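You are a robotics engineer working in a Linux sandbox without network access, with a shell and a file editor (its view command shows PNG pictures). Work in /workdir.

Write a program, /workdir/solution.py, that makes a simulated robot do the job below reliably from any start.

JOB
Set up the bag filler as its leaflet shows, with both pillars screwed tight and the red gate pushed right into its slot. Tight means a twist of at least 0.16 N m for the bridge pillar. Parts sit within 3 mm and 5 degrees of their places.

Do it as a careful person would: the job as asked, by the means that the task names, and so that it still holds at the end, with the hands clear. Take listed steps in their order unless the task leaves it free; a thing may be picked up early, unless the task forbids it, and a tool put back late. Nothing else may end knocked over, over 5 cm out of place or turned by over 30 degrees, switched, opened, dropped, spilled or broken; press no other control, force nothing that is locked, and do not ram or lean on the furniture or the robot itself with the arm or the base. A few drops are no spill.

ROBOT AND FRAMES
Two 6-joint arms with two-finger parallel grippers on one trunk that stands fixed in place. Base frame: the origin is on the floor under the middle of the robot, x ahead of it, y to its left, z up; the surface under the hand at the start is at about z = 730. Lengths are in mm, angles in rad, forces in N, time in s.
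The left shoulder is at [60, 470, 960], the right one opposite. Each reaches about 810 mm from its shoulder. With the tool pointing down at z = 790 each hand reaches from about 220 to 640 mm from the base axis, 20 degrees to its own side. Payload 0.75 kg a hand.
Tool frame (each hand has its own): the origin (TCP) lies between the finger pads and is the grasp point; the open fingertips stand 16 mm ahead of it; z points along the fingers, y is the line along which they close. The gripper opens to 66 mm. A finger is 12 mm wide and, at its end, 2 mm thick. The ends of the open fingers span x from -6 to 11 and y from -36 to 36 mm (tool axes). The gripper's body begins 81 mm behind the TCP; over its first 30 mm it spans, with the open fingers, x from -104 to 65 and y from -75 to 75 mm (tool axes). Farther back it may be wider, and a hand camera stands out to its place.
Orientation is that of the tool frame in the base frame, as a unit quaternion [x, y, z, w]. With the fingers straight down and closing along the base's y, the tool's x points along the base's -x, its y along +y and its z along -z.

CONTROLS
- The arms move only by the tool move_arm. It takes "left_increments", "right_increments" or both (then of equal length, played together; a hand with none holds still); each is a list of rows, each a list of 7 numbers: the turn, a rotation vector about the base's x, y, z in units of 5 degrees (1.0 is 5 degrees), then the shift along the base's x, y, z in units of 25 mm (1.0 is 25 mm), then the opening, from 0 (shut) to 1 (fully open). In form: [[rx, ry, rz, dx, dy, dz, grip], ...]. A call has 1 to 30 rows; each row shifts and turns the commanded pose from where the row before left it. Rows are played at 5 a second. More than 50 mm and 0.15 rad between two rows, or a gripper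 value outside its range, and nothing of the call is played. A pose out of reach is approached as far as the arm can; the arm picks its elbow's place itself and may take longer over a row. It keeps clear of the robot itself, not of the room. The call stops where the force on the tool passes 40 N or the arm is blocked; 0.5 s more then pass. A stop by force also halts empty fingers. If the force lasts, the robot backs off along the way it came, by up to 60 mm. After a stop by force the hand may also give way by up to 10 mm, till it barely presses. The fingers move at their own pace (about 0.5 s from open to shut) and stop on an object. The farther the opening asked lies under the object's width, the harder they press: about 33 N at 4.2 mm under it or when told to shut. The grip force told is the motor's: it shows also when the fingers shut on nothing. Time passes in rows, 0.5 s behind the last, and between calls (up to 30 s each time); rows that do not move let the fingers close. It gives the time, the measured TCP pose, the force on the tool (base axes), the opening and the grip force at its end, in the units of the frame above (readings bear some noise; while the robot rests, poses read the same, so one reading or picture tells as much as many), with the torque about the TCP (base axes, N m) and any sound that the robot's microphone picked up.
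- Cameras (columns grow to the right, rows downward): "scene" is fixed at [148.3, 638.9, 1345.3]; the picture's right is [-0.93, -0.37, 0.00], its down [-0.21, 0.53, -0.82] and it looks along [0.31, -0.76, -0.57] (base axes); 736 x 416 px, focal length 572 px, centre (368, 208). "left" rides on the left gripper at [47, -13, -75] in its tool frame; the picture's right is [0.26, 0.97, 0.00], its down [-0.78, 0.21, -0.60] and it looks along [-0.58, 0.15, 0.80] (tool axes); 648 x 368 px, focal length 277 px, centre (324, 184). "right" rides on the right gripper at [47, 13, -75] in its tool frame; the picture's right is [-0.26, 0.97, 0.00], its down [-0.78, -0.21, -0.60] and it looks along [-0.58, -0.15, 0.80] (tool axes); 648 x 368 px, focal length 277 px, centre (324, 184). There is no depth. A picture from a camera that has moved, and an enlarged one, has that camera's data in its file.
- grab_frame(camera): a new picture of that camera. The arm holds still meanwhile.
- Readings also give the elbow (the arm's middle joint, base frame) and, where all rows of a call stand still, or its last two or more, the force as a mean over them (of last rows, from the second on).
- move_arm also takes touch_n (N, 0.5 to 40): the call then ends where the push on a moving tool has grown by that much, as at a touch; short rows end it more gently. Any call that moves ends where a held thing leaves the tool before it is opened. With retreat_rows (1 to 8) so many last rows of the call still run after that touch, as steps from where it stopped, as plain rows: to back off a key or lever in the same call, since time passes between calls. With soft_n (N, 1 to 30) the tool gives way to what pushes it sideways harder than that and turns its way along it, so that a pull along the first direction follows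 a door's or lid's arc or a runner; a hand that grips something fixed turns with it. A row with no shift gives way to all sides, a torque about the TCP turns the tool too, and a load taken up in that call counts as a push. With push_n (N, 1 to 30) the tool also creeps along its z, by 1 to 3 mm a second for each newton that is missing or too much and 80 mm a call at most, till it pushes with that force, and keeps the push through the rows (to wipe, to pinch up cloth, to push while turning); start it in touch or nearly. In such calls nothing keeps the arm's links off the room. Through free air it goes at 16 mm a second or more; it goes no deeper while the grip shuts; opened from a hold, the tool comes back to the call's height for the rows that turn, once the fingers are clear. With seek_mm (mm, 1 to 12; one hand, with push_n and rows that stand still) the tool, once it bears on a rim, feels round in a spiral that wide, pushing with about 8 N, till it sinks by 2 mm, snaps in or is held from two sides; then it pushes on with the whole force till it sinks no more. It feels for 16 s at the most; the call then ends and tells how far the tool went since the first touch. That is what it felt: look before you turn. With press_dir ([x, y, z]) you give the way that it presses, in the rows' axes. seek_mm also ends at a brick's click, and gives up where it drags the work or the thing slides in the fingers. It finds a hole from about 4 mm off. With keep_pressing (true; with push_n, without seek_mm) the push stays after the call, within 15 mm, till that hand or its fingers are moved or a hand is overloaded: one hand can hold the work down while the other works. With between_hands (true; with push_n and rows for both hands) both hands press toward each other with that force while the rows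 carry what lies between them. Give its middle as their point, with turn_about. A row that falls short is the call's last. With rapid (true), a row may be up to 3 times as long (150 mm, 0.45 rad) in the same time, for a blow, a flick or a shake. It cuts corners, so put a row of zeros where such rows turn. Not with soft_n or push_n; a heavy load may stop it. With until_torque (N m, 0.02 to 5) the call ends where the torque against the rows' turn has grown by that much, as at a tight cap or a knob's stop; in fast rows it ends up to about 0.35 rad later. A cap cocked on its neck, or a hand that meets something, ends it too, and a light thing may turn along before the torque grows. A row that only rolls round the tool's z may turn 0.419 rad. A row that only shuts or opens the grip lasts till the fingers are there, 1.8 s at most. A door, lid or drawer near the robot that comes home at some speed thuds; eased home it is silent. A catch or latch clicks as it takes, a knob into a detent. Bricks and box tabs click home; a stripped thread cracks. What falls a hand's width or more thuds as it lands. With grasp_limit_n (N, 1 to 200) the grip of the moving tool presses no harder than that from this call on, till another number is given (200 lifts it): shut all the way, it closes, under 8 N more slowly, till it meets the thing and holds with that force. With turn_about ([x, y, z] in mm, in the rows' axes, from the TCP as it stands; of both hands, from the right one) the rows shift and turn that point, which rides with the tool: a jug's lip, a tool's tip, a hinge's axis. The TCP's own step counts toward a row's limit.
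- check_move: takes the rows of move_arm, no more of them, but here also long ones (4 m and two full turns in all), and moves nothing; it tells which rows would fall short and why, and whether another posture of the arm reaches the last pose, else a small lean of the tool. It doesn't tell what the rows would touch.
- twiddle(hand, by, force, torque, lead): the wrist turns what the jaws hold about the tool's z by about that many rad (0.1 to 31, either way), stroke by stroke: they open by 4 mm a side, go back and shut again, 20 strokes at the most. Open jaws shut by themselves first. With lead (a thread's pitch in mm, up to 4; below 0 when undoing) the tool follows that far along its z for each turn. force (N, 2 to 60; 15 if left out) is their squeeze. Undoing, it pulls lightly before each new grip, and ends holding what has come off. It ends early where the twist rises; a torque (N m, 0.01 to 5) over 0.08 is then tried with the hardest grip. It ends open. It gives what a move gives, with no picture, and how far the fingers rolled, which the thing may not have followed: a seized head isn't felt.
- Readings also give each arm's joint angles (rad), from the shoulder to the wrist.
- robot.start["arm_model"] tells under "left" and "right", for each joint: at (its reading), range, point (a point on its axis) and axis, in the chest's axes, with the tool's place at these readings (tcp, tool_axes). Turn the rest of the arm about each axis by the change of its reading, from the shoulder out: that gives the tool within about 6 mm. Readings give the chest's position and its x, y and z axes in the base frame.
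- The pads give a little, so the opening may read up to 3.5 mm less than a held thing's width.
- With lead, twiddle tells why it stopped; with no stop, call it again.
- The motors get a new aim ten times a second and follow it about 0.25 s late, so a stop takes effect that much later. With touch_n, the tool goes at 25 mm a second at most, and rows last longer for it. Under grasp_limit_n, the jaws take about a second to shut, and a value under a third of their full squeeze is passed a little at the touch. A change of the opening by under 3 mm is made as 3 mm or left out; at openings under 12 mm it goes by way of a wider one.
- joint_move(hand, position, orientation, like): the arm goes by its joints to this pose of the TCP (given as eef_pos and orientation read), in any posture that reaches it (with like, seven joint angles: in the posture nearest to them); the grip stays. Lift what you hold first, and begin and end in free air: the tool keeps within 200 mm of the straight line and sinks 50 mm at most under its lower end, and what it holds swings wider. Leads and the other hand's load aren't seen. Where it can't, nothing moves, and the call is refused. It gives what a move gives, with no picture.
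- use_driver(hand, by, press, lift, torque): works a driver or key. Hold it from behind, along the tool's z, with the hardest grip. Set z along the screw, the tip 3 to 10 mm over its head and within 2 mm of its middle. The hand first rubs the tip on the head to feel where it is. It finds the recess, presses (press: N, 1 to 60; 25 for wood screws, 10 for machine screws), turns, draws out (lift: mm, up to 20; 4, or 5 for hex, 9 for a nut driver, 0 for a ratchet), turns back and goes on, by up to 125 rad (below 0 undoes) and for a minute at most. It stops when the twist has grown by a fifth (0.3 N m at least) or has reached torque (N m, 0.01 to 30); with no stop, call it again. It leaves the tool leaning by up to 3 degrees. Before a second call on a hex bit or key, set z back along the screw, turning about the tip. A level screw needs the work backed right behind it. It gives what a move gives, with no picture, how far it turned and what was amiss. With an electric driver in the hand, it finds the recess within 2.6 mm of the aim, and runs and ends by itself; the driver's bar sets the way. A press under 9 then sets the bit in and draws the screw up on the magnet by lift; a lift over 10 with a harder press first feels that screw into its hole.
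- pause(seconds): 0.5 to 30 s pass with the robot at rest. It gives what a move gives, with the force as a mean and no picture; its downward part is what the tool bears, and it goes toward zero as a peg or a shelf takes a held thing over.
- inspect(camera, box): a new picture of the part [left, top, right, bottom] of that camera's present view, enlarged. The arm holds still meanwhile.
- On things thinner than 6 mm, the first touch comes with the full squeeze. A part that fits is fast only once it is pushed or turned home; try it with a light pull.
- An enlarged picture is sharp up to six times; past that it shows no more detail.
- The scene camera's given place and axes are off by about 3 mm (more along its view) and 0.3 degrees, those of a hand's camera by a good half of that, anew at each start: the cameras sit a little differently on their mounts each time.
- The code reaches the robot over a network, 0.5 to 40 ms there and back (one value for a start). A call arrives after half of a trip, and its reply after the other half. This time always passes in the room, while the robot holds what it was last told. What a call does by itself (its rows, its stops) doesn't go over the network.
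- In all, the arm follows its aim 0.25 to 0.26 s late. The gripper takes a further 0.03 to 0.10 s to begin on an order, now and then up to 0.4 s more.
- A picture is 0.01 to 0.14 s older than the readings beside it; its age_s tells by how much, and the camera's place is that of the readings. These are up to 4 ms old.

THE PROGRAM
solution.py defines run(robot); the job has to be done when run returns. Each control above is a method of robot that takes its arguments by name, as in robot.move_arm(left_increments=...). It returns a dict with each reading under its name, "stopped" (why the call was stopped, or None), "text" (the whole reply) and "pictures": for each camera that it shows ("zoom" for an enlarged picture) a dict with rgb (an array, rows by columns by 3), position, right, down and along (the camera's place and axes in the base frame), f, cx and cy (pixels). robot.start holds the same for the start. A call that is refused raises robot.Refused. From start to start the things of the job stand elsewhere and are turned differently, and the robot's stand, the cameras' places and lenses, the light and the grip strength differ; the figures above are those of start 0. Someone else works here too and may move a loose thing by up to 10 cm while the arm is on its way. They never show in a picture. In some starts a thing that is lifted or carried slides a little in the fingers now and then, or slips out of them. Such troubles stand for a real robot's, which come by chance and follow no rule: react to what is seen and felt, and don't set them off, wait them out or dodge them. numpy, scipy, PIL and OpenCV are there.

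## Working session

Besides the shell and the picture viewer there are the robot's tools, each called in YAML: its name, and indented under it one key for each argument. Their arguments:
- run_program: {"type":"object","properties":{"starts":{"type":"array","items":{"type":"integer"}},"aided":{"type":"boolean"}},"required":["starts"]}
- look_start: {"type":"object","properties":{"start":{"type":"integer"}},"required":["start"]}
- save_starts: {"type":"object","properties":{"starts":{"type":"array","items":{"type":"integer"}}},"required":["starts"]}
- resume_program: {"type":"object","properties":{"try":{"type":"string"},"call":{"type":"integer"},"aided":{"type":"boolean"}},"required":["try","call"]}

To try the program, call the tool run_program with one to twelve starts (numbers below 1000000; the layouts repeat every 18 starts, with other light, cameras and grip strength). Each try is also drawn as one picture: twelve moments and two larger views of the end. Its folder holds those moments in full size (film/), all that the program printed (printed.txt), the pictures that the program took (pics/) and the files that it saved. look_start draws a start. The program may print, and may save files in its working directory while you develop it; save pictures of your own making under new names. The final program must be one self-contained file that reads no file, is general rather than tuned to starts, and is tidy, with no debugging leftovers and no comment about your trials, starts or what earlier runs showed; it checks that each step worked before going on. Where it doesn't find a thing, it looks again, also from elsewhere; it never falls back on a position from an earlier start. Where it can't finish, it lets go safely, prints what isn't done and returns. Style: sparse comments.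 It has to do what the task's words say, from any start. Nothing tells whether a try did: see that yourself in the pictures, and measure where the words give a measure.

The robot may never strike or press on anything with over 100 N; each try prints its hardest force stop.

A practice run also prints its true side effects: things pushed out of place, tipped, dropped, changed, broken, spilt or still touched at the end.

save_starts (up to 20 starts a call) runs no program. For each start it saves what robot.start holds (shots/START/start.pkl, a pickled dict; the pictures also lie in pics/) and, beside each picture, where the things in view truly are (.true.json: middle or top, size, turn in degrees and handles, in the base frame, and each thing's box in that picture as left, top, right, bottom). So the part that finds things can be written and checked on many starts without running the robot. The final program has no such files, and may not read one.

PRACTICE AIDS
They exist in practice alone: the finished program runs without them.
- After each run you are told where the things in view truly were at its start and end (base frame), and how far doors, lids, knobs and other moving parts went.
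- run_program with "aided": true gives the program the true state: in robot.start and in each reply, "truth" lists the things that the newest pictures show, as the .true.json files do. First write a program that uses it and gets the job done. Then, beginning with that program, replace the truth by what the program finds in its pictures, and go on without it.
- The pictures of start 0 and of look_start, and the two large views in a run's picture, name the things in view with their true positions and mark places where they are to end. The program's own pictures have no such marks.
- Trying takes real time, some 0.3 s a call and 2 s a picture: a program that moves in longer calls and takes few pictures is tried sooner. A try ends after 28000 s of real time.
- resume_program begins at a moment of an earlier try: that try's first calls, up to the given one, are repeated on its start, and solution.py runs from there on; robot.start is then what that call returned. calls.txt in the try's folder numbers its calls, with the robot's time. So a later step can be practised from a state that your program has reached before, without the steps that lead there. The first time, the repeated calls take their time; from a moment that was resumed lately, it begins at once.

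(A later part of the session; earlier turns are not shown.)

```bash
cd /workdir && cat plan.py
```

```text
from arm import *
from collections import namedtuple
from functools import lru_cache

PAD = np.array([2.0, 0.0, 8.0])
LIFT = 45.0
Grip = namedtuple("Grip", "point heading width opening")
Stage = namedtuple("Stage", "cost arm grip tool pick place")
GRIPS = dict(pillar=[Grip((0, 0, 62), 0, 24, 44)],
             cup=[Grip((0, 0, 28), 0, 51, 66)] + [Grip((0, side * 24.4, 31), 0, 2, 16) for side in (-1, 1)],
             bridge=[Grip((0, 0, 34), side * np.pi / 2, 46, 64) for side in (-1, 1)],
             gate=[Grip((-33.4, 0, 16), 0, 24, 42)],
             hopper=[Grip((0, side * 40.5, 62), 0, 3, 20) for side in (-1, 1)], cover=[Grip((0, 0, 22.5), 0, 23, 44)])
HAND = [Box(None, (-33, -76, -108), (33, 76, -79)), Box(None, (33, -28, -100), (66, 28, -70)),
        Box(None, (-112, -28, -150), (-33, 28, -92)), Box(None, (-42, -35, -235), (42, 35, -108))]


def grid(lo, hi, step):
    axes = [np.linspace(a, b, int((b - a) / step) + 2) for a, b in zip(lo, hi)]
    return np.stack(np.meshgrid(*axes), -1).reshape(-1, len(axes))


@lru_cache(None)
def hand_points(opening):
    points = [P[box.distance(P) > -.1] for box, step in zip(HAND, (11, 11, 16, 24)) for P in [grid(box.lo, box.hi, step)]]
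    for z in np.r_[np.arange(-80, -10, 10), np.arange(-14, 17, 6)]:
        lo = np.interp(z, (-62, -44, 0, 16), (-33, -28, -7, -6)), 0
        hi = np.interp(z, (-52, -44, 16), (31, 23, 11)), np.interp(z, (-66, -44, -18, 16), (27, 22, 17, 3))
        P = np.insert(grid(lo, hi, 12), 2, z, axis=1) + EY * opening / 2
        points += [P, P * [1, -1, 1]]
    return np.vstack(points)


@lru_cache(None)
def part_points(name):
    P = grid((-46, -86, 0), (46, 86, 100), 5)
    return P[np.abs(Thing(name, SHAPES[name], np.eye(4)).distance(P)) < 1.8][::2]


def clearance(P, things):
    P = P[P[:, 2] < BOARD_TOP + 290]
    best = 50.0
    for thing in things:
        near = P if thing.name not in LEVELS else P[np.linalg.norm(P - thing.T[:3, 3] - EZ * 35, axis=1) < 125 + best]
        if len(near):
            best = min(best, thing.distance(near).min())
    return best


def tool_on(grip, tilt):
    """The tool's pose in the frame of the part that it grips."""
    return pose(grip.point, aim(grip.heading, tilt)) @ pose(-PAD)


def raised(T, by):
    return pose(EZ * by) @ T


def strain(arm, T):
    """How awkward a pose, and the way straight up from it, is for an arm; inf if out of reach."""
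    T = nudge(T, -arm.offset)
    stretch = np.linalg.norm(raised(T, LIFT)[:3, 3] - T[:3, 2] * arm.hand - arm.shoulder)
    q = arm.joints(T) if stretch < REACH else None
    if q is None or q[4] < .4 or (q < arm.limits[:, 0] + .2).any() or (q > arm.limits[:, 1] - .2).any():
        return np.inf
    return (max(stretch - 570, 0) / 25) ** 2 + .5 * q[3] ** 2 + .15 * q[5] ** 2


def crowding(T, opening, things):
    room = min(clearance(apply(raised(T, by), hand_points(opening)), things) for by in (0, LIFT * .6))
    return (max(11 - room, 0) / 5) ** 2 if room > 3.5 else np.inf


def best_turn(arm, T, thing, grip, tool, things, bound):
    """The easiest way for an arm to be at a part; round ones can be taken from any side."""
    options = [T @ flat(0, 0, 0, a) for a in (np.radians(np.arange(0, 360, 12)) if thing.round else [0])]
    best = bound, None
    for cost, k in sorted((strain(arm, option @ tool), k) for k, option in enumerate(options)):
        if cost >= best[0]:
            break
        cost += crowding(options[k] @ tool, grip.opening, things)
        if cost < best[0]:
            best = cost, options[k]
    return best


def plan_stage(arms, thing, start, end, things, bound=14.0):
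    """The best arm and grip to carry a part from one pose to another without letting go."""
    best = Stage(bound, *[None] * 5)
    for tilt in np.radians(np.arange(0, 43, 6)):
        lean = (tilt / .42) ** 2
        for arm in arms:
            for grip in GRIPS[thing.name]:
                tool = tool_on(grip, tilt)
                first, place = best_turn(arm, end, thing, grip, tool, things, best.cost - lean)
                if place is not None:
                    second, pick = best_turn(arm, start, thing, grip, tool, things, best.cost - lean - first)
                    if pick is not None:
                        best = Stage(lean + first + second, arm, grip, tool, pick, place)
    return best if best.arm else None


def free_spots(thing, board, things):
    """Poses in which a part can be set down on the board."""
    if thing.name == "bridge":
        return [board.T @ flat(-75, 0, 2)]
    if thing.name == "hopper":
        return [board.T @ flat(90, -190, 8)]
    outline_ = part_points(thing.name)[::3] * [1, 1, 0] + EZ * 19
    spots = [board.T @ flat(x, y, 0) for x, y in grid((-115, -225), (115, 225), 20)]
    return [T for T in spots if clearance(apply(T, outline_), things) > 18.5]


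def plan_move(arms, thing, end, board, things):
    """One stage, or two with the part set down between them."""
    direct = plan_stage(arms, thing, thing.T, end, things)
    best = (direct.cost, [direct]) if direct else (24.0, None)
    if best[0] > 3.5:
        spots = sorted(free_spots(thing, board, things),
                       key=lambda T: max(np.linalg.norm((T[:3, 3] - arm.shoulder)[:2]) for arm in arms))
        tried = []
        for spot in spots:
            if len(tried) < 8 and all(np.linalg.norm(spot[:3, 3] - other) > 35 for other in tried):
                tried.append(spot[:3, 3])
                second = plan_stage(arms, thing, spot, end, things, best[0] - 3)
                first = second and plan_stage(arms, thing, thing.T, spot, things, best[0] - 3 - second.cost)
                if first:
                    best = first.cost + second.cost + 3, [first, second]
    return best


def plan_strokes(arms, seat, things):
    """The arm, the lean and the range of headings with which to screw a pillar down."""
    grip, best = GRIPS["pillar"][0], (np.inf,)
    for tilt in np.radians(np.arange(0, 43, 4)):
        tool = tool_on(grip, tilt)
        for arm in arms:
            outward = np.arctan2(*(seat[:3, 3] - arm.shoulder)[1::-1]) - yaw_of(seat)
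            headings = outward + np.radians(np.arange(85, -86, -10))
            poses = [seat @ flat(0, 0, 0, a) @ tool for a in headings]
            if (tilt / .3) ** 2 >= best[0]:
                continue
            costs = [strain(arm, T) for T in poses]
            costs = [c + crowding(T, 40, things) if c < np.inf else c for c, T in zip(costs, poses)]
            for i in range(len(poses)):
                for j in range(i + 4, len(poses)):
                    sweep = headings[i] - headings[j]
                    cost = (tilt / .3) ** 2 + max(costs[i:j + 1]) + 4 / sweep + sweep * np.sin(tilt)
                    if cost < best[0]:
                        best = cost, arm, tool, headings[i], sweep
    if len(best) == 1:
        raise Trouble("no arm can turn the pillar")
    return best[1:]


def in_reach(arm, T, reach=REACH - 6):
    """The pose, drawn in toward the shoulder if it has to be."""
    w = T[:3, 3] - arm.offset[:3] - rot(-arm.offset[3:]) @ T[:3, 2] * arm.hand - arm.shoulder
    spare = np.sqrt(max(reach ** 2 - w[2] ** 2, 1)) / np.hypot(*w[:2]) - 1
    return pose(w * [1, 1, 0] * min(spare, 0)) @ T


def plan_route(arm, goal, things):
    """Joint angles up, across and down to a pose, as low as leaves room."""
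    start = arm.pose
    points = hand_points(int(arm.width))
    if arm.held:
        points = np.vstack([points, apply(arm.hold, part_points(arm.held.name))])
    ends = [(T[:3, 3], clearance(apply(T, points), things)) for T in (start, goal)]
    best = -np.inf, None
    for z in min(start[2, 3], goal[2, 3]) + np.arange(0, 300, 25):
        corners = [start] + [in_reach(arm, raised(T, z - T[2, 3])) if z > T[2, 3] + 1 else T for T in (start, goal)] + [goal]
        qs, poses = [], []
        for k, (A, B) in enumerate(zip(corners, corners[1:])):
            if k == 1:
                qa, qb = arm.joints_for(A), arm.joints_for(B)
                n = int(max(np.linalg.norm(A[:3, 3] - B[:3, 3]) / 22, np.abs(qb - qa).max() / .11)) + 1
                leg = [qa + (qb - qa) * (1 - np.cos(np.pi * (i + 1) / (n + 1))) / (1 - np.cos(np.pi * n / (n + 1))) for i in range(n)]
            else:
                leg = [arm.joints_for(T) for T in between(A, B, 16)] if A is not B else []
            qs += leg
        poses = [nudge(arm.forward(q), arm.error(q)) for q in qs]
        spare = min(clearance(apply(T, points), things)
                    - min(18, *(room - 2 + .1 * np.linalg.norm(T[:3, 3] - at) for at, room in ends)) for T in poses)
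        if spare > best[0] + .5:
            best = spare, qs
        if spare >= 0:
            break
    if best[0] < -10:
        raise Trouble("the %s arm has no free way" % arm.side)
    return best[1]
```

```bash
cd /workdir && cat job.py
```

```text
from plan import *

BASE_ON_BOARD = pose((60, 0, 0))
HOLDERS = dict(pillar=[(100, 155, 0), (100, 215, 0)], hopper=[(90, -190, 8)], gate=[(-44, 228, 12)])
# Each part's place on the base, and how deep it goes into what takes it.
SEATS = dict(cup=((0, 0, BASE_TOP), 7), bridge=((0, 0, 82), 17), hopper=((0, 0, 108), 12), cover=((0, 0, 171), 7))
NOSE, MOUTH, SLOT_DEPTH = np.array([36.4, 0, 0]), np.array([-23.0, 0, 21]), 41.0
PITCH, THREAD = 1.25, 5.4
SEATED, TIGHT = .12, .28
OFFSETS = [(0, 0), (0, 0), (.7, 0), (-.7, 0), (0, .7), (0, -.7), (0, 0), (1, 1), (-1, -1), (1, -1), (-1, 1)]
COARSE, FINE = (14, 9, 6, 4, 2.5), (6, 4, 2.5)


class Lost(Trouble):
    pass


class Job:
    def __init__(self, robot):
        self.robot = robot
        self.arms = [Arm(robot, side) for side in ("left", "right")]
        self.board, self.base, self.cup, self.bridge, self.gate, self.hopper, self.cover, *self.pillars = (
            Thing(name, SHAPES[name]) for name in ("board", "base", "cup", "bridge", "gate", "hopper", "cover", "pillar", "pillar"))
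        self.parts = [self.bridge, self.cover, self.gate, self.hopper, self.cup, *self.pillars]
        self.mounted, self.walls, self.busy = {}, [], None

    def things(self, but=None):
        return [t for t in [self.board, self.base, *self.parts] if t.T is not None and t is not but]

    def obstacles(self, but=None):
        return self.things(but) + self.walls

    def home(self, arm):
        return pose((300, arm.sign * 410, 1010), aim(0, 0))

    def travel(self, arm, goal):
        if self.busy not in (None, arm):
            self.travel(self.busy, self.home(self.busy))
        self.busy = arm
        self.check(arm, arm.run(plan_route(arm, goal, self.obstacles(arm.held))))
        if arm.calls > 12:
            arm.sync()

    def check(self, arm, reply):
        if reply["stopped"]:
            raise Trouble("the %s arm was stopped: %s" % (arm.side, reply["stopped"]))

    def wake(self):
        for arm in self.arms:
            arm.go(raised(arm.pose, max(1000 - arm.pose[2, 3], 0)))
            arm.go(self.home(arm), 30)
            arm.sync()

    def board_views(self):
        yield Picture(self.robot.start["pictures"]["scene"])
        yield Picture(self.robot.grab_frame(camera="scene")["pictures"]["scene"])
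        for x, y in ((400, 120), (400, -120), (320, 200), (320, -200), (460, 250), (460, -250)):
            arm = self.arms[int(y < 0)]
            arm.go(in_reach(arm, pose((x, y, 1010), aim(-arm.sign * .4, 0))), 30)
            pic = arm.picture()
            arm.go(self.home(arm), 30)
            yield pic

    def find_board(self):
        for pic in self.board_views():
            best = .6, None
            for T in likely_places([(pic, pic.told)], self.base, BOARD_TOP, [], 2):
                base = Thing("base", self.base.shape, T)
                fit_thing([(pic, pic.told)], base, [], (8, 8, .1, 1e-3, 1e-3, .08))
                pair = [base, Thing("board", self.board.shape, base.T @ inv(BASE_ON_BOARD))]
                cam, _, share, count = fit_camera([pic], pic.told, pair, pair, (12, 9) + FINE, (15, .04))
                if share > best[0] and count > 150:
                    turn = rot(EZ * gap(pic.told, cam)[5])
                    at = pic.told[:3, 3] + turn @ (base.T[:3, 3] - cam[:3, 3])
                    best = share, flat(at[0], at[1], BOARD_TOP, yaw_of(turn @ base.T[:3, :3]))
            if best[1] is not None:
                self.base.T, self.board.T = best[1], best[1] @ inv(BASE_ON_BOARD)
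                table = Thing("table", [Box(None, (-900, -900, -90), (900, 900, -9))], self.board.T)
                leaflet = Thing("leaflet", [Box(None, (0, -600, -50), (300, 600, 320))], self.board.T @ pose((168, 0, 0), rot(EY * .42)))
                self.walls = [table, leaflet]
                return
        raise Trouble("the board was not found")

    def look(self, arm, shaken=False):
        """Takes a picture, and learns from it where the hand, its load and the base are."""
        pic = arm.picture()
        if arm.held:
            self.see_hold(arm, pic)
        things, guess = self.things(), arm.pose @ arm.mount
        anchors = [self.board] if shaken else [self.board, self.base, *self.mounted]
        for wide in (len(arm.sights) < 2, True):
            cam = slide_to_fit(pic, guess, anchors, things, 40 if not arm.sights else 16) if wide else guess
            cam, H, share, count = fit_camera([pic], cam, anchors, things, COARSE if wide else FINE,
                                              (15, .05) if wide else (4, .015), guess)
            if share > .55 and count > 20:
                true, M = cam @ inv(arm.mount), np.eye(6)
                M[:3, 3:] = np.cross(np.eye(3), cam[:3, 3] - true[:3, 3]).T
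                arm.learn(true, M.T @ H @ M)
                break
        view = pic, arm.pose @ arm.mount
        if arm.held:
            arm.held.T = arm.pose @ arm.hold
        self.follow_base(view, 3 if shaken else .4)
        return view

    def follow_base(self, view, mm):
        before = self.base.T
        riders = [part for part in self.mounted if part not in self.pillars]
        share, count = fit_thing([view], self.base, self.things(), (mm, mm, 1e-3, 1e-6, 1e-6, mm / 100), riders=riders)
        if share < .55 or count < 30:
            self.base.T = before
        for part, seat in self.mounted.items():
            part.T = self.base.T @ seat

    def see_hold(self, arm, pic):
        best = .5, None
        for wide in (1, 3):
            part = Thing(arm.held.name, arm.held.shape, arm.hold)
            others = [Thing(t.name, t.shape, inv(arm.pose) @ t.T) for t in self.mounted]
            share, count = fit_thing([(pic, arm.mount)], part, others, (2 * wide, .5, 2 * wide, .03, .04 * wide, .03), apply(inv(arm.hold), PAD))
            if share > best[0] and count > 15:
                best = share, part.T
            if best[0] > .8:
                break
        if best[1] is None:
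            raise Lost("the %s is not in the hand" % arm.held.name)
        arm.hold = best[1]

    def fit_standing(self, views, part, mm):
        lean = .03 if part is self.bridge else 1e-4
        return fit_thing(views, part, self.things(), (mm, mm, min(mm, 3), lean, lean, mm / 70), (0, 0, LEVELS[part.name]))

    def spot(self, views, part):
        """Searches the pictures for a part that stands somewhere on or by the board."""
        part.T = None
        others, best = self.things(), (0, None)
        guesses = [self.board.T @ pose(p) for p in HOLDERS.get(part.name, [])]
        for T in guesses + likely_places(views, part, BOARD_TOP, others, 4):
            part.T = T
            share, count = self.fit_standing(views, part, 6)
            clear = clearance(apply(part.T, [(0, 0, LEVELS[part.name])]), others[1:]) > 5
            if clear and count > 25 and share > max(best[0], .55):
                best = share, part.T
        part.T = best[1]

    def survey(self, parts):
        for part in parts:
            part.T = None
        views = []
        rounds = ([(x, y) for y in (190, 60, -60, -190) for x in ((-130, 0) if abs(y) > 100 else (-110,))],
                  [(x, y) for y in (260, 130, 0, -130, -260) for x in (-190, -60, 70)])
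        for spots in rounds:
            for x, y in spots:
                at = apply(self.board.T, (x, y, 250))
                arm = self.arms[int(at[1] < 0)]
                self.travel(arm, in_reach(arm, pose(at, aim(-arm.sign * .25, 0))))
                views.append(self.look(arm))
            for part in parts:
                if part.T is None:
                    self.spot(views, part)
            if all(part.T is not None for part in parts):
                return
        raise Trouble("not found: " + ", ".join(part.name for part in parts if part.T is None))

    def watch(self, arm, part, mm):
        """Looks at a standing part again and takes in where it is now."""
        before = part.T
        share, count = self.fit_standing([self.look(arm)], part, mm)
        if share < .5 or count < 15:
            part.T = before
            raise Lost("the %s is no longer where it was" % part.name)

    def vantage(self, arm, T, back=110):
        """A free pose behind T from which the hand's camera shows what is at T."""
        for up in range(0, 200, 20):
            goal = in_reach(arm, raised(T @ pose(-EZ * back), up))
            if clearance(apply(goal, hand_points(66)), self.obstacles()) > 22:
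                break
        return goal

    def pick(self, part, stage):
        arm, part.T = stage.arm, stage.pick
        self.travel(arm, self.vantage(arm, part.T @ stage.tool))
        self.watch(arm, part, 6)
        arm.set_grip(stage.grip.opening)
        self.travel(arm, raised(part.T @ stage.tool, LIFT))
        self.watch(arm, part, 3)
        arm.settle(raised(part.T @ stage.tool, LIFT), PAD, 2, .02, 8)
        self.check(arm, arm.go(part.T @ stage.tool, 8))
        self.watch(arm, part, 1)
        arm.settle(part.T @ stage.tool, PAD, .8, tall=2)
        arm.set_grip(0, grasp_limit_n=200)
        if not -5 < arm.width - stage.grip.width < 3:
            raise Lost("the fingers missed the %s" % part.name)
        arm.held = part
        arm.hold = arm.first_hold = inv(arm.pose) @ part.T
        self.check(arm, arm.go(raised(arm.pose, LIFT - 8), 6))
        self.look(arm)

    def advance(self, arm, at, end, free_till, point=(0, 0, 0), lag=5.0, step=2.5):
        """Goes along at(s) toward end till the hand is held back, steering while it is free; gives the s reached."""
        point = apply(arm.hold, point)
        way = at(1)[:3, 3] - at(0)[:3, 3]
        s = reached = -arm.miss(at(0), point)[:3] @ way
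        while reached > end and reached - s < lag:
            dq = arm.joints_for(at(s - step)) - arm.joints_for(at(s))
            if reached > free_till:
                dq += .5 * arm.trim(arm.miss(at(reached), point), point)
            self.check(arm, arm.step(dq, learn=False))
            s, reached = s - step, -arm.miss(at(0), point)[:3] @ way
        return reached

    def put(self, arm, seat, depth, enough=1.5):
        """Lowers the held part to a pose on the base's frame, of which the last depth is a close fit."""
        def at(height):
            return pose((*offset, height)) @ self.base.T @ seat @ inv(arm.hold)

        def foot():
            return apply(arm.hold, (0, 0, 0))

        offset = 0, 0
        self.travel(arm, at(max(depth + 22, LIFT - 10)))
        self.look(arm)
        for offset in OFFSETS:
            self.check(arm, arm.go(at(depth + 14), 6))
            arm.settle(at(depth + 14), foot(), 1.5, .012, 5)
            self.advance(arm, at, depth + 8, 0)
            self.look(arm)
            self.advance(arm, at, -9, depth + .5)
            self.look(arm)
            if -arm.miss(at(0), foot())[2] < enough:
                return
            arm.relax()
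        raise Trouble("the %s does not go in" % arm.held.name)

    def release(self, arm, opening):
        arm.relax()
        part, arm.held = arm.held, None
        part.T = arm.pose @ arm.hold
        arm.set_grip(opening)
        self.check(arm, arm.go(raised(arm.pose, LIFT - 5), 8))

    def bring(self, part, seat):
        """Gets a part into a hand that can take it to its seat; gives that stage."""
        stages = plan_move(self.arms, part, self.base.T @ seat, self.board, self.obstacles(part))[1]
        if stages and len(stages) > 1:
            self.pick(part, stages[0])
            self.put(stages[0].arm, inv(self.base.T) @ stages[0].place, 0, 3)
            self.release(stages[0].arm, stages[0].grip.opening)
            part.T = stages[0].place
            self.watch(stages[0].arm, part, 4)
            stages = [plan_stage(self.arms, part, part.T, self.base.T @ seat, self.obstacles(part), 24)]
        if not stages or not stages[0]:
            raise Trouble("no arm can carry the %s" % part.name)
        self.pick(part, stages[0])
        return stages[0]

    def confirm(self, arm, part, seat, mm=1.5, rad=.04):
        """Checks by eye that a part sits at its place."""
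        view = self.look(arm)
        part.T = self.base.T @ seat
        share, count = fit_thing([view], part, self.things(), (2, 2, 2, .02, .02, .02), (0, 0, LEVELS[part.name]))
        miss = gap(part.T, self.base.T @ seat)
        if share < .5 or count < 15:
            raise Lost("the %s is not seen at its place" % part.name)
        if np.linalg.norm(miss[:3]) > mm or np.linalg.norm(miss[3:]) > rad:
            raise Trouble("the %s does not sit at its place" % part.name)
        self.mounted[part] = inv(self.base.T) @ part.T

    def mount(self, part, place, depth, mm=2.0):
        base = self.base.T
        stage = self.bring(part, pose(place))
        seat = pose(place, base[:3, :3].T @ stage.place[:3, :3])
        self.put(stage.arm, seat, depth, mm)
        self.release(stage.arm, stage.grip.opening)
        self.confirm(stage.arm, part, seat, mm)

    def slide_gate(self):
        seat = self.mounted[self.bridge] @ pose(MOUTH - NOSE + EX * SLOT_DEPTH)
        stage = self.bring(self.gate, seat)
        arm = stage.arm

        def at(depth, side=0.0, lift=0.0, yaw=0.0, dip=0.0):
            nose = pose(MOUTH + [depth, side * arm.sign, lift], rot(-EZ * yaw * arm.sign) @ rot(EY * dip))
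            return self.bridge.T @ nose @ pose(-NOSE) @ inv(arm.hold)

        self.travel(arm, at(-14, -1.5, 30, .09, .05))
        for offset in (0, 1, -1, 0):
            def above(lift):
                return at(-6, offset - 1.5, lift, .09, .05)

            self.look(arm)
            self.check(arm, arm.go(above(13), 5))
            self.look(arm)
            arm.settle(above(13), apply(arm.hold, NOSE), 1, .012, 5)
            self.advance(arm, above, -.5, 1, NOSE, step=2)
            self.look(arm)
            # One corner goes in first and is led against its wall, which brings the other one in line.
            path = [arm.pose] + [at(depth, side + offset * yaw / .09, -.5, yaw, .03) for depth, side, yaw in (
                (-3.5, -1.5, .09), (-1.5, -1.5, .09), (.3, -1.5, .09), (1, -.4, .09), (2, .8, .09), (3.5, .6, .06), (5, .3, .03), (7, 0, 0))]
            for A, B in zip(path, path[1:]):
                self.check(arm, arm.step(arm.joints_for(B) - arm.joints_for(A), learn=False))
            short = self.advance(arm, lambda s: at(SLOT_DEPTH - s), -12, 1, NOSE, lag=7)
            if short < SLOT_DEPTH - 12:
                break
            arm.relax()
            self.check(arm, arm.go(at(-12, 0, 1), 4))
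        else:
            raise Trouble("the gate does not go into its slot")
        self.release(arm, stage.grip.opening)
        self.confirm(arm, self.gate, seat)

    def next_pillar(self):
        """The loose pillar and the free stud that make the easiest pair."""
        studs = [y for y in (-STUD_Y, STUD_Y) if not any(abs(self.mounted[p][1, 3] - y) < 9 for p in self.pillars if p in self.mounted)]
        loose = [p for p in self.pillars if p not in self.mounted]
        costs = [plan_move(self.arms, p, self.base.T @ pose((0, studs[0], BASE_TOP + THREAD)), self.board, self.obstacles(p))[0]
                 for p in loose]
        return loose[int(np.argmin(costs))], studs[0]

    def twist(self, arm):
        return -arm.moment @ arm.pose[:3, 2]

    def screw(self, pillar, y):
        stud = pose((0, y, BASE_TOP))
        arm, tool, heading, sweep = plan_strokes(self.arms, self.base.T @ stud, self.obstacles(pillar))
        height = THREAD

        def hand(turned, press=0.0):
            return self.base.T @ stud @ flat(0, 0, height - press, heading - turned) @ tool

        def swing(a, b, press=0.0):
            angles = np.linspace(a, b, int(abs(b - a) / .11) + 2)[1:]
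            qs = [arm.joints_for(hand(angle, press)) for angle in angles]
            self.check(arm, arm.play(arm.trace(qs, arm.joints_for(hand(a, press)) if press else None)))

        self.travel(arm, raised(hand(sweep), LIFT))
        arm.set_grip(40)
        self.look(arm)
        arm.settle(raised(hand(sweep), LIFT), PAD, 2, .02, 8)
        self.check(arm, arm.go(hand(sweep), 8))
        self.look(arm)
        swing(sweep, sweep / 2)
        self.look(arm)
        turned, wanted = 0.0, TIGHT
        while True:
            swing(sweep if turned else sweep / 2, 0)
            height = self.pillar_height(arm, pillar, stud, height)
            arm.settle(hand(0), PAD, 1, .02, 5)
            if height < .5 or turned > THREAD / PITCH * 2 * np.pi:
                twist = self.tighten(arm, hand, wanted)
                if twist >= wanted:
                    break
                wanted = max(wanted - .02 * (twist > SEATED), TIGHT - .06)
                arm.settle(hand(0), PAD, 1, .02, 5)
            if turned > 1.7 * THREAD / PITCH * 2 * np.pi:
                raise Trouble("the pillar does not come tight")
            # A light grip slips on a seated pillar instead of dragging the base round.
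            arm.set_grip(0, grasp_limit_n=12)
            swing(0, sweep, 3)
            arm.relax()
            arm.set_grip(40)
            turned += sweep
        self.check(arm, arm.go(raised(arm.pose, LIFT - 5), 8))
        self.look(arm, shaken=True)
        del self.mounted[pillar]
        self.confirm(arm, pillar, stud)

    def pillar_height(self, arm, pillar, stud, guess):
        view = self.look(arm, shaken=True)
        seen = Thing("pillar", pillar.shape, self.base.T @ stud @ pose(EZ * guess))
        share, count = fit_thing([view], seen, self.things(pillar), (.5, .5, 2, .005, .005, .005), (0, 0, 60))
        if share < .5:
            raise Lost("the pillar is no longer on its stud")
        height = float(np.clip(seen.T[2, 3] - BOARD_TOP - BASE_TOP, 0, THREAD + 1))
        self.mounted[pillar] = stud @ pose(EZ * height)
        return height

    def tighten(self, arm, hand, wanted):
        """Turns a little with the full grip; gives the twist that the pillar stood."""
        arm.set_grip(0, grasp_limit_n=200)
        twists, best, last = [0.0], 0.0, arm.joints_for(hand(0))
        for k in range(1, 16):
            q = arm.joints_for(hand(k * .012, min(k, 3)))
            self.check(arm, arm.step(q - last, learn=False))
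            twists.append(self.twist(arm))
            best, last = max(best, np.mean(twists[-2:])), q
            if best >= wanted or (k > 5 and best < SEATED):
                break
        arm.relax()
        arm.set_grip(40)
        return best

    def set_pillar(self):
        pillar, y = self.next_pillar()
        self.mount(pillar, (0, y, BASE_TOP + THREAD), STUD_TOP - BASE_TOP - THREAD)
        self.screw(pillar, y)
```

```bash
cd /workdir && cat mon.py full.py; cat br.sh lk.py last.sh ed.py dev.py; ls; ls runs
```

```text
"""Development monitor: wraps the job's methods to log what they do."""
import sys,time,traceback,functools
from dev import *
import job as J, vis as V, arm as A, plan as P
from job import *
from geo import draw,savem
def deg(d): return np.r_[d[:3],np.degrees(d[3:])]
LOG=open('mon.txt','w'); S=dict(n=0,depth=0,robot=None)
def log(*a):
    print('%4d'%(S['robot'].n if S['robot'] else 0),' '*S['depth']+' '.join(('%.2f'%x if isinstance(x,(float,np.floating)) else str(x)) for x in a),file=LOG,flush=True)
def wrap(obj,name,after=None,before=None):
    f=getattr(obj,name)
    @functools.wraps(f)
    def g(*a,**k):
        st=before(*a,**k) if before else None
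        S['depth']+=1
        try: r=f(*a,**k)
        except Exception as e:
            log('!!',name,type(e).__name__,e); raise
        finally: S['depth']-=1
        if after: after(st,r,*a,**k)
        return r
    setattr(obj,name,g)
def truth(job,names=None):
    r=job.robot.grab_frame(camera='scene'); tr=r.get('truth')
    if tr is None: return
    tr=tr['things'] if isinstance(tr,dict) else tr
    log('TRUTH',' | '.join('%s %s y%d t%d z%d'%(t['name'].split()[-1],[int(c) for c in t['centre'][:2]],t['yaw']+90,t['tilt'],t['foot_top_z'][0]) for t in tr if (names is None or t['name'].split()[-1] in names) and 'leaflet' not in t['name']))
fits=[]
wrap(J,'fit_camera',lambda st,r,*a,**k: fits.append('cam %.2f/%d'%r[2:]))
wrap(J,'fit_thing',lambda st,r,*a,**k: fits.append('%s %.2f/%d'%(a[1].name,*r)))
def take():
    s=' '.join(fits[-8:]); fits.clear(); return s
def look_b(job,arm,*a,**k): fits.clear(); return arm.pose,arm.hold,job.base.T
def look_a(st,r,job,arm,*a,**k):
    S['n']+=1; cv2.imwrite('o%03d.jpg'%S['n'],draw(r[0],r[1],job.things())[...,::-1])
    pickle.dump(dict(rgb=r[0].rgb.astype(np.uint8),f=r[0].f,centre=r[0].centre,blocked=np.packbits(r[0].blocked),cam=r[1],mount=arm.mount,hold=arm.hold,first=arm.first_hold,held=arm.held and arm.held.name,width=arm.width,things=[(t.name,t.T) for t in job.things()]),open('l%03d.pkl'%S['n'],'wb'))
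    log('look',S['n'],arm.side[0],arm.pose[:3,3].round(1),'surp',deg(gap(arm.pose,st[0])),'base',deg(gap(job.base.T,st[2]))[[0,1,5]],take(),*(['hold',deg(gap(arm.hold@pose(apply(inv(arm.first_hold),PAD)),arm.first_hold@pose(apply(inv(arm.first_hold),PAD))))] if arm.held else []))
wrap(Job,'look',look_a,look_b)
wrap(Job,'watch',lambda st,r,job,arm,part,*a,**k: log('watch',part.name,part.T[:3,3],'moved',deg(gap(part.T,st)),take()),lambda job,arm,part,*a,**k: part.T)
wrap(Job,'spot',lambda st,r,job,views,part,*a,**k: log('spot',part.name,None if part.T is None else (part.T[:3,3],round(np.degrees(yaw_of(part.T)))),take()))
wrap(Job,'find_board',lambda st,r,job: log('board',job.board.T[:3,3],np.degrees(yaw_of(job.board.T)),take()))
wrap(Arm,'settle',lambda st,r,arm,*a,**k: log('settle',S['robot'].n-st,deg(r)),lambda *a,**k:S['robot'].n)
wrap(Arm,'set_grip',lambda st,r,arm,w,**k: log('grip',w,arm.width,arm.squeeze,'shift',deg(gap(arm.pose,st))),lambda arm,*a,**k:arm.pose)
def play_a(st,r,arm,*a,**k):
    if r['stopped'] or r.get('sound'): log('** stopped',r['stopped'],'sound',r.get('sound'))
wrap(Arm,'play',play_a)
wrap(Job,'advance',lambda st,r,job,arm,at,a,*c,**k: log('advance',S['robot'].n-st,'to',a,'reached',r,'off',deg(gap(arm.pose,at(r))),'F',arm.force),lambda *a,**k:S['robot'].n)
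tws=[]
wrap(Job,'twist',lambda st,r,job,arm: tws.append(r))
wrap(Job,'tighten',lambda st,r,job,arm,*a: (log('TIGHTEN',r,np.array(tws)),tws.clear()))
wrap(Job,'pillar_height',lambda st,r,*a: log('height',r))
def conf_a(st,r,job,arm,part,seat,*a,**k): log('confirm',part.name,deg(gap(part.T,job.base.T@seat)),take()); truth(job,('base',part.name))
wrap(Job,'confirm',conf_a)
def stg(s): return '%s t%d w%d az%d>%d to %s cost %.1f'%(s.arm.side,round(np.degrees(np.arccos(np.clip(-s.tool[2,2],-1,1)))),s.grip.width,np.degrees(yaw_of(s.pick)+s.grip.heading),np.degrees(yaw_of(s.place)+s.grip.heading),s.place[:3,3].round(),s.cost)
wrap(Job,'pick',None,lambda job,part,s: log('PICK',part.name,stg(s)))
wrap(J,'plan_strokes',lambda st,r,*a: log('STROKES',r[0].side,round(np.degrees(np.arccos(np.clip(-r[1][2,2],-1,1)))),np.degrees(r[2]),np.degrees(r[3])))
for n in('put','release','screw','survey'): wrap(Job,n,None,lambda *a,n=n,**k: log(n.upper()))
def zoom(job,arm,at,name,w=160):
    cam=arm.pose@arm.mount; C=apply(inv(cam),at); u,v=C[:2]/C[2]*277+[324,184]; h=w*368//648
    box=[int(np.clip(u-w/2,0,648-w)),int(np.clip(v-h/2,0,368-h))]; box+=[box[0]+w,box[1]+h]
    z=arm.picture(box); cv2.imwrite(name+'.png',z.rgb.astype(np.uint8)[...,::-1]); cv2.imwrite(name+'o.png',draw(z,cam,job.things())[...,::-1])
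    pickle.dump((z,cam,[(t.name,t.T) for t in job.things()]),open(name+'.pkl','wb'))
def start(robot,n=0):
    S['robot']=Log(robot); S['robot'].n=n; return S['robot']
def save(job):
    r=job.robot; job.robot=None
    for a in job.arms: a.robot=None
    pickle.dump(job,open('state_%d.pkl'%r.n,'wb')); log('STATE',r.n)
    job.robot=r
    for a in job.arms: a.robot=r
def restore(robot,folder,n):
    job=pickle.load(open('/workdir/runs/%s/state_%d.pkl'%(folder,n),'rb')); job.robot=start(robot,n)
    for a in job.arms: a.robot=job.robot
    for t in [job.board,job.base,*job.parts]: t.shape=SHAPES[t.name]
    return job
class Replay(Log):
    def __init__(s,robot,folder,upto):
        s.old=load('/workdir/runs/%s/log.pkl'%folder)[:upto+1]; s.r=robot; s.start=s.old[0][2]; s.Refused=robot.Refused if robot else Exception
        s.f=open('log.pkl','wb'); s.n=0; s.put('start',{},s.start)
    def __getattr__(s,name):
        def f(**k):
            s.n+=1
            if s.n<len(s.old):
                assert s.old[s.n][0]==name,(s.n,name,s.old[s.n][0])
                k,r=s.old[s.n][1:]
            else: r=getattr(s.r,name)(**k)
            s.put(name,k,r); return r
        return f
def replay(robot,folder,n):
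    S['robot']=Replay(robot,folder,n); return S['robot']
def yaws(job):
    tr=job.robot.grab_frame(camera='scene')['truth']
    return [(t['name'].split()[-1],[int(c) for c in t['centre'][:2]],int(t['yaw']+90)) for t in tr if 'base' in t['name'] or ('pillar' in t['name'] and t['foot_top_z'][0]>750)]
import sys; sys.path.insert(0,'/workdir')
from mon import *
def run(robot):
    job=Job(start(robot))
    try:
        job.wake(); job.find_board(); job.survey(job.parts); truth(job); save(job)
        job.set_pillar(); save(job)
        job.set_pillar(); save(job)
        job.mount(job.cup,*SEATS['cup']); save(job)
        job.mount(job.bridge,*SEATS['bridge']); save(job)
        job.slide_gate(); save(job)
        job.mount(job.hopper,*SEATS['hopper']); save(job)
        job.mount(job.cover,*SEATS['cover']); save(job)
    except: log(traceback.format_exc())
    truth(job)
#!/bin/bash
# brief view of runs: br.sh 032
for d in /workdir/runs/$1*; do [ -f $d/mon.txt ] || continue; echo "=== $(basename $d) $(tail -1 $d/mon.txt | cut -c1-5)"; grep -E "${2:-STROKES|TIGHTEN|confirm|!!|PICK|\*\*|RECOVER|Not done}" $d/mon.txt | grep -v 'r=f(' | sed 's/  */ /g' | cut -c1-${3:-150}; done
"""offline access to stored looks: python3 lk.py run n [scale [x0 y0 x1 y1]] -> tmp/a.png"""
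import sys,glob; from dev import *; from vis import *; from geo import draw,savem
def folder(run): return sorted(glob.glob('/workdir/runs/%s*'%run))[0]
def look(run,n):
    d=pickle.load(open('%s/l%03d.pkl'%(folder(run),n),'rb'))
    p=Picture(dict(rgb=d['rgb'],f=d['f'],cx=d['centre'][0]+.5,cy=d['centre'][1]+.5,right=EX,down=EY,along=EZ,position=EX*0))
    p.blocked=np.unpackbits(d['blocked'])[:p.blocked.size].reshape(p.blocked.shape)
    return p,d,[Thing(n,SHAPES[n],T) for n,T in d['things']]
if __name__=='__main__':
    s=float(sys.argv[3]) if len(sys.argv)>3 else 1; ims=[]
    for n in sys.argv[2].split(','):
        p,d,W=look(sys.argv[1],int(n)); im=draw(p,d['cam'],W,s)
        if len(sys.argv)>4:
            x0,y0,x1,y1=(int(int(v)*s) for v in sys.argv[4:8]); im=im[y0:y1,x0:x1]
        ims.append(im)
    savem(ims,'/workdir/tmp/a.png',min(len(ims),max(1,int(1900//ims[0].shape[1]))))
#!/bin/bash
# prints the newest run folder for a start
ls -d /workdir/runs/*_start$1 | tail -1
"""usage: python3 ed.py < patch ; blocks: @@ file \n old \n ==== \n new"""
import sys
ok=True
for blk in sys.stdin.read().split('@@ ')[1:]:
    f,rest=blk.split('\n',1); old,new=rest.split('====\n',1); s=open(f.strip()).read()
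    if '\n....\n' in old:
        a,b=old.split('....\n'); i=s.find(a); j=s.find(b,i+len(a)) if i>=0 else -1
        if s.count(a)!=1 or j<0: print('FAIL range',f,repr(a[:60]),s.count(a)); ok=False; continue
        s=s[:i]+new+s[j+len(b):]
    elif s.count(old)!=1: print('FAIL',f,s.count(old),repr(old[:70])); ok=False; continue
    else: s=s.replace(old,new)
    open(f.strip(),'w').write(s)
print('ok' if ok else 'ERRORS')
import numpy as np, pickle
from scipy.spatial.transform import Rotation as Ro
np.set_printoptions(precision=2,suppress=True,linewidth=200)
class Log:
    def __init__(s,robot):
        s.r=robot; s.start=robot.start; s.Refused=robot.Refused; s.f=open('log.pkl','wb'); s.n=0
        s.put('start',{},robot.start)
    def put(s,name,k,r):
        pickle.dump((name,k,r),s.f); s.f.flush()
    def __getattr__(s,name):
        def f(**k):
            s.n+=1
            r=getattr(s.r,name)(**k); s.put(name,k,r); return r
        return f
def load(p):
    out=[]
    with open(p,'rb') as f:
        while True:
            try: out.append(pickle.load(f))
            except EOFError: return out
D=Ro.from_quat([0,1,0,0])
class Simple:
    def __init__(s,robot):
        s.r=robot; st=robot.start
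        s.cmd={h:[np.array(st[h+'_eef_pos']),Ro.from_quat(st[h+'_orientation'])] for h in('left','right')}
    def mv(s,h,p,R=None,g=1,n=None,quiet=True,**k):
        cmd=s.cmd
        p=np.array(p,float); R=cmd[h][1] if R is None else R
        d=p-cmd[h][0]; w=(R*cmd[h][1].inv()).as_rotvec()
        n=n or int(max(1,np.ceil(np.linalg.norm(d)/25),np.ceil(np.linalg.norm(w)/0.12)))
        r=s.r.move_arm(**{h+'_increments':[list(w/n/np.radians(5))+list(d/n/25)+[g]]*n},**k)
        cmd[h]=[p,R]
        if not quiet or r['stopped']: print(h,p,'t',r['t'],'err',np.array(r[h+'_eef_pos'])-p,np.degrees((Ro.from_quat(r[h+'_orientation'])*R.inv()).as_rotvec()),'F',r[h+'_force'],r[h+'_moment'],r['stopped'])
        return r
def ori(az,tilt,roll=0):
    return Ro.from_euler('z',az,degrees=True)*Ro.from_euler('y',-tilt,degrees=True)*D*Ro.from_euler('z',roll,degrees=True)
def projp(pic,P):
    d=np.atleast_2d(P)-np.array(pic['position']); z=d@np.array(pic['along'])
    return np.c_[pic['cx']+pic['f']*(d@np.array(pic['right']))/z,pic['cy']+pic['f']*(d@np.array(pic['down']))/z]
def rayp(pic,u,v):
    return np.array(pic['along'])+np.array(pic['right'])*(u-pic['cx'])/pic['f']+np.array(pic['down'])*(v-pic['cy'])/pic['f']
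def atz(pic,u,v,z):
    d=rayp(pic,u,v);o=np.array(pic['position']); return o+d*(z-o[2])/d[2]
__pycache__
arm.py
br.sh
dev.py
ed.py
exp.py
f1.py
f2.py
f3.py
f4.py
fitgeo.py
full.py
geo.py
h1.py
j1.py
j2.py
j3.py
j4.py
j5.py
j6.py
j7.py
job.py
kin.py
last.sh
lk.py
mon.py
mont.py
p1.py
par.json
pics
plan.py
q1.py
q2.py
runs
s1.py
shots
solution.py
start0
t1.py
t2.py
t3.py
t4.py
t5.py
t6.py
t7.py
tmp
vis.py
zs.py
002_start0
003_start0
004_start0
004_start3
005_start3
006_start17
006_start3
006_start7
007_start1
007_start2
007_start4
007_start5
008_start3
008_start8
009_start3
010_start3
011_start3
011_start4
011_start6
011_start7
012_start3
013_start3
014_start3
015_start3
016_start3
017_start3
018_start3
019_start3
020_start3
021_start3
022_start3
023_start3
024_start3
025_start3
026_start3
027_start3
028_start3
029_start3
030_start0
030_start1
030_start4
030_start7
031_start0
032_start0
032_start1
032_start4
032_start7
033_start0
r015
```

View /workdir/start0/pics/000_scene.png

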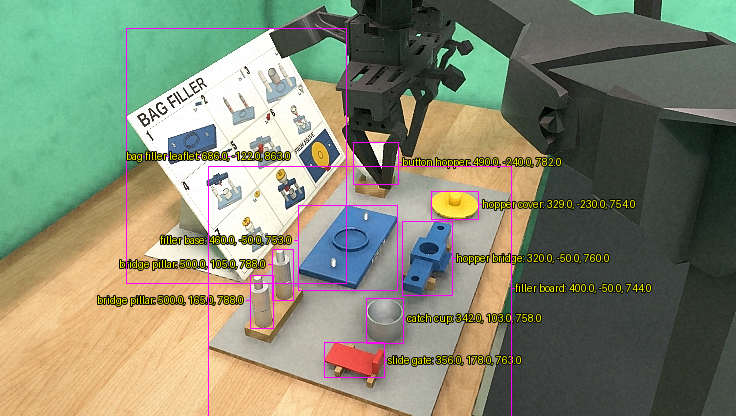

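```bash
cd /workdir && grep -h -A12 "PICK" runs/015_start3/mon.txt runs/016_start3/mon.txt runs/029_start3/mon.txt runs/032_start*/mon.txt runs/030_start*/mon.txt 2>/dev/null | grep -E "PICK|grip 0" | sed 's/  */ /g' | cut -c1-110 | head -70; grep -n -B3 -A8 "PICK" runs/032_start7/mon.txt | tail -14 | cut -c1-220
```

```text
 20 PICK pillar left t30 w24 az0>-48 to [459. -71. 760.] cost 2.1
 39 grip 0 22.90 32.70 shift [ 0.02 -0.48 -0.23 -0.12 -0.12 -0.03]
 255 PICK pillar left t6 w24 az-36>-48 to [459. 67. 760.] cost 0.1
 265 grip 0 22.60 33.30 shift [ 0.02 0.26 -0.73 0.03 0.08 -0.45]
 484 PICK cup left t12 w2 az-47>-72 to [458. -3. 755.] cost 0.3
 499 grip 0 2.50 32.90 shift [ 0.35 0.24 -0.56 -0.04 0.01 -0.02]
 484 PICK cup left t12 w2 az-47>-72 to [458. -3. 755.] cost 0.3
 498 grip 0 2.50 32.80 shift [ 0.54 -0.24 0.17 -0.05 0.02 -0.13]
 523 PICK bridge right t18 w46 az89>89 to [458. -3. 821.] cost 1.1
 541 grip 0 45.60 33.00 shift [ 0.56 -0.56 -0.45 -0.16 -0.12 -0.32]
 629 PICK gate left t12 w24 az0>0 to [440. -3. 842.] cost 1.1
 638 grip 0 22.90 33.40 shift [-0.1 0.19 -0.91 -0. -0.05 0.02]
 681 PICK hopper right t18 w3 az36>71 to [459. -3. 847.] cost 0.6
 695 grip 0 1.90 32.90 shift [-1.35 1.23 0.98 -0.14 0.16 0.56]
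 756 PICK cover right t24 w23 az0>47 to [459. -3. 910.] cost 3.6
 767 grip 0 22.00 33.20 shift [ 0.28 -0.19 -0.16 -0.16 -0.15 0.19]
 20 PICK pillar left t0 w24 az-48>-60 to [282. 60. 739.] cost 0.0
 29 grip 0 22.40 33.40 shift [ 0.54 -0.07 -0.61 -0.29 -0.13 0.1 ]
 48 PICK pillar right t6 w24 az71>47 to [ 457. -116. 760.] cost 0.1
 65 grip 0 22.90 32.90 shift [ 0.34 2.68 0.5 0.79 -0.15 -0.07]
 184 PICK pillar left t12 w24 az-36>-48 to [457. 21. 760.] cost 0.3
 198 grip 0 22.90 32.80 shift [-1.05 -0.12 -0.01 -0.03 0.02 0.02]
 20 PICK pillar left t6 w24 az-36>-48 to [344. 40. 739.] cost 0.1
 39 grip 0 22.70 32.80 shift [-0.13 -0.11 -0.12 0.03 0. 0.08]
 60 PICK pillar right t6 w24 az59>35 to [ 519. -117. 760.] cost 0.1
 72 grip 0 22.60 33.40 shift [ 0.48 -0.3 0.14 -0.12 -0.18 0.05]
 222 PICK pillar left t18 w24 az-36>-48 to [519. 20. 760.] cost 0.8
 232 grip 0 22.80 33.20 shift [-0.08 0.49 -1.77 0.06 0.2 0.33]
 498 PICK cup right t18 w2 az60>35 to [518. -49. 755.] cost 0.7
 508 grip 0 3.10 32.70 shift [-1.21 -1.64 -4.43 -0.7 -0.12 -0.12]
 547 PICK bridge right t18 w46 az176>89 to [518. -49. 821.] cost 2.7
 561 grip 0 45.60 32.90 shift [0.5 0.44 0.09 0.14 0.11 0.42]
 600 PICK gate left t0 w24 az0>0 to [382. 39. 739.] cost 0.9
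 613 grip 0 22.80 33.00 shift [-0.3 -0.49 -0.13 -0.11 0.18 0.13]
 633 PICK gate right t6 w24 az0>0 to [501. -49. 842.] cost 1.4
 644 grip 0 22.80 32.70 shift [-0.24 -0.81 -1.46 -0.32 -0.18 -0.06]
 20 PICK pillar left t42 w24 az36>-47 to [515. -66. 760.] cost 3.9
 30 grip 0 23.00 24.40 shift [-0.3 -0.04 -1.26 0.06 0.17 -0.32]
 240 PICK pillar left t12 w24 az-23>-47 to [515. 69. 760.] cost 0.3
 259 grip 0 23.00 23.70 shift [ 1.16 -0.93 1.12 -0.4 -0.45 -0.22]
 629 PICK cup left t30 w2 az12>-35 to [516. 2. 755.] cost 3.4
 639 grip 0 4.00 24.40 shift [-0.02 -0.71 -0.11 -0.04 0.27 -0.34]
 20 PICK pillar right t18 w24 az48>24 to [ 466. -220. 760.] cost 0.9
 32 grip 0 22.40 32.60 shift [ 0.46 1.38 0.35 0.19 -0.35 0.02]
 165 PICK pillar left t36 w24 az-23>-59 to [466. -83. 760.] cost 2.6
 182 grip 0 22.80 32.10 shift [ 0.14 -0.11 0.68 -0.1 0.13 -0.05]
 20 PICK pillar left t0 w24 az-47>-60 to [282. 60. 739.] cost 0.0
 34 grip 0 22.40 32.60 shift [ 1.08 -0.51 0.36 -0.11 -0.33 -0.02]
 54 PICK pillar right t6 w24 az71>47 to [ 456. -116. 760.] cost 0.1
 68 grip 0 22.90 33.20 shift [-0.45 -0.33 0.31 -0.11 -0.09 0. ]
 20 PICK pillar left t6 w24 az-36>-48 to [344. 40. 739.] cost 0.1
 29 grip 0 22.70 33.00 shift [-0.52 -0.49 -2.78 -0.29 -0.02 0.1 ]
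 48 PICK pillar right t6 w24 az59>35 to [ 519. -117. 760.] cost 0.1
 64 grip 0 22.80 33.30 shift [ 0.14 0.08 -0.43 0.06 0.03 -0.04]
 20 PICK pillar left t42 w24 az36>-47 to [515. -66. 760.] cost 3.9
 32 grip 0 23.00 23.90 shift [-0.5 0.02 -0.12 0.15 -0.07 0.04]
 340 PICK pillar left t12 w24 az-24>-49 to [514. 69. 760.] cost 0.3
 353 grip 0 23.00 24.30 shift [ 0.73 0.06 0.33 -0.15 -0.34 0.04]
 20 PICK pillar right t18 w24 az48>24 to [ 466. -220. 760.] cost 1.0
 34 grip 0 22.40 32.00 shift [ 0.39 0.01 0.34 0.03 -0.15 0.12]
26-  27  watch pillar [505.6    3.25 739.04] moved [-0.04 -0.03  0.39 -0.    0.    0.  ] pillar 0.98/161
--
110- 164  confirm pillar [-0.15 -0.55  0.3   0.28  0.13  0.  ] pillar 0.90/143
111- 165  TRUTH pillar [500, 65] y0 t0 z739 | pillar [461, -218] y-12 t0 z755 | base [460, -150] y0 t0 z739
112- 165 STATE 165
113: 165 PICK pillar left t36 w24 az-23>-59 to [466. -83. 760.] cost 2.6
114- 169   look 30 l [442.   91.7 895.5] surp [ 0.92 -0.28 -0.71 -0.11 -0.07  0.3 ] base [-0.06 -0.06 -0.  ] cam 0.88/155 base 0.77/65
115- 169  watch pillar [505.8   63.32 738.43] moved [ 0.35  0.19 -0.38 -0.    0.    0.  ] pillar 0.90/87
116- 170  grip 44 44.10 0.10 shift [-0.01 -1.47  0.77  0.15  0.04 -0.47]
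117- 172   look 31 l [501.4  65.5 851.9] surp [-0.27  0.26  0.41  0.04 -0.11  0.01] base [ 0.02 -0.01  0.  ] cam 1.00/97 base 1.00/32
118- 172  watch pillar [505.65  63.27 738.41] moved [-0.15 -0.06 -0.02  0.    0.   -0.  ] pillar 0.96/106
119- 172  settle 0 [ 1.51 -0.98  1.13 -0.2  -0.29 -0.03]
120- 174   look 32 l [503.1  63.7 809.6] surp [-0.12 -0.65  0.39  0.09  0.05  0.07] base [0. 0. 0.] cam 0.97/143 base 0.91/29
121- 174  watch pillar [505.58  63.26 738.74] moved [-0.07 -0.    0.34  0.   -0.   -0.  ] pillar 0.93/170
```

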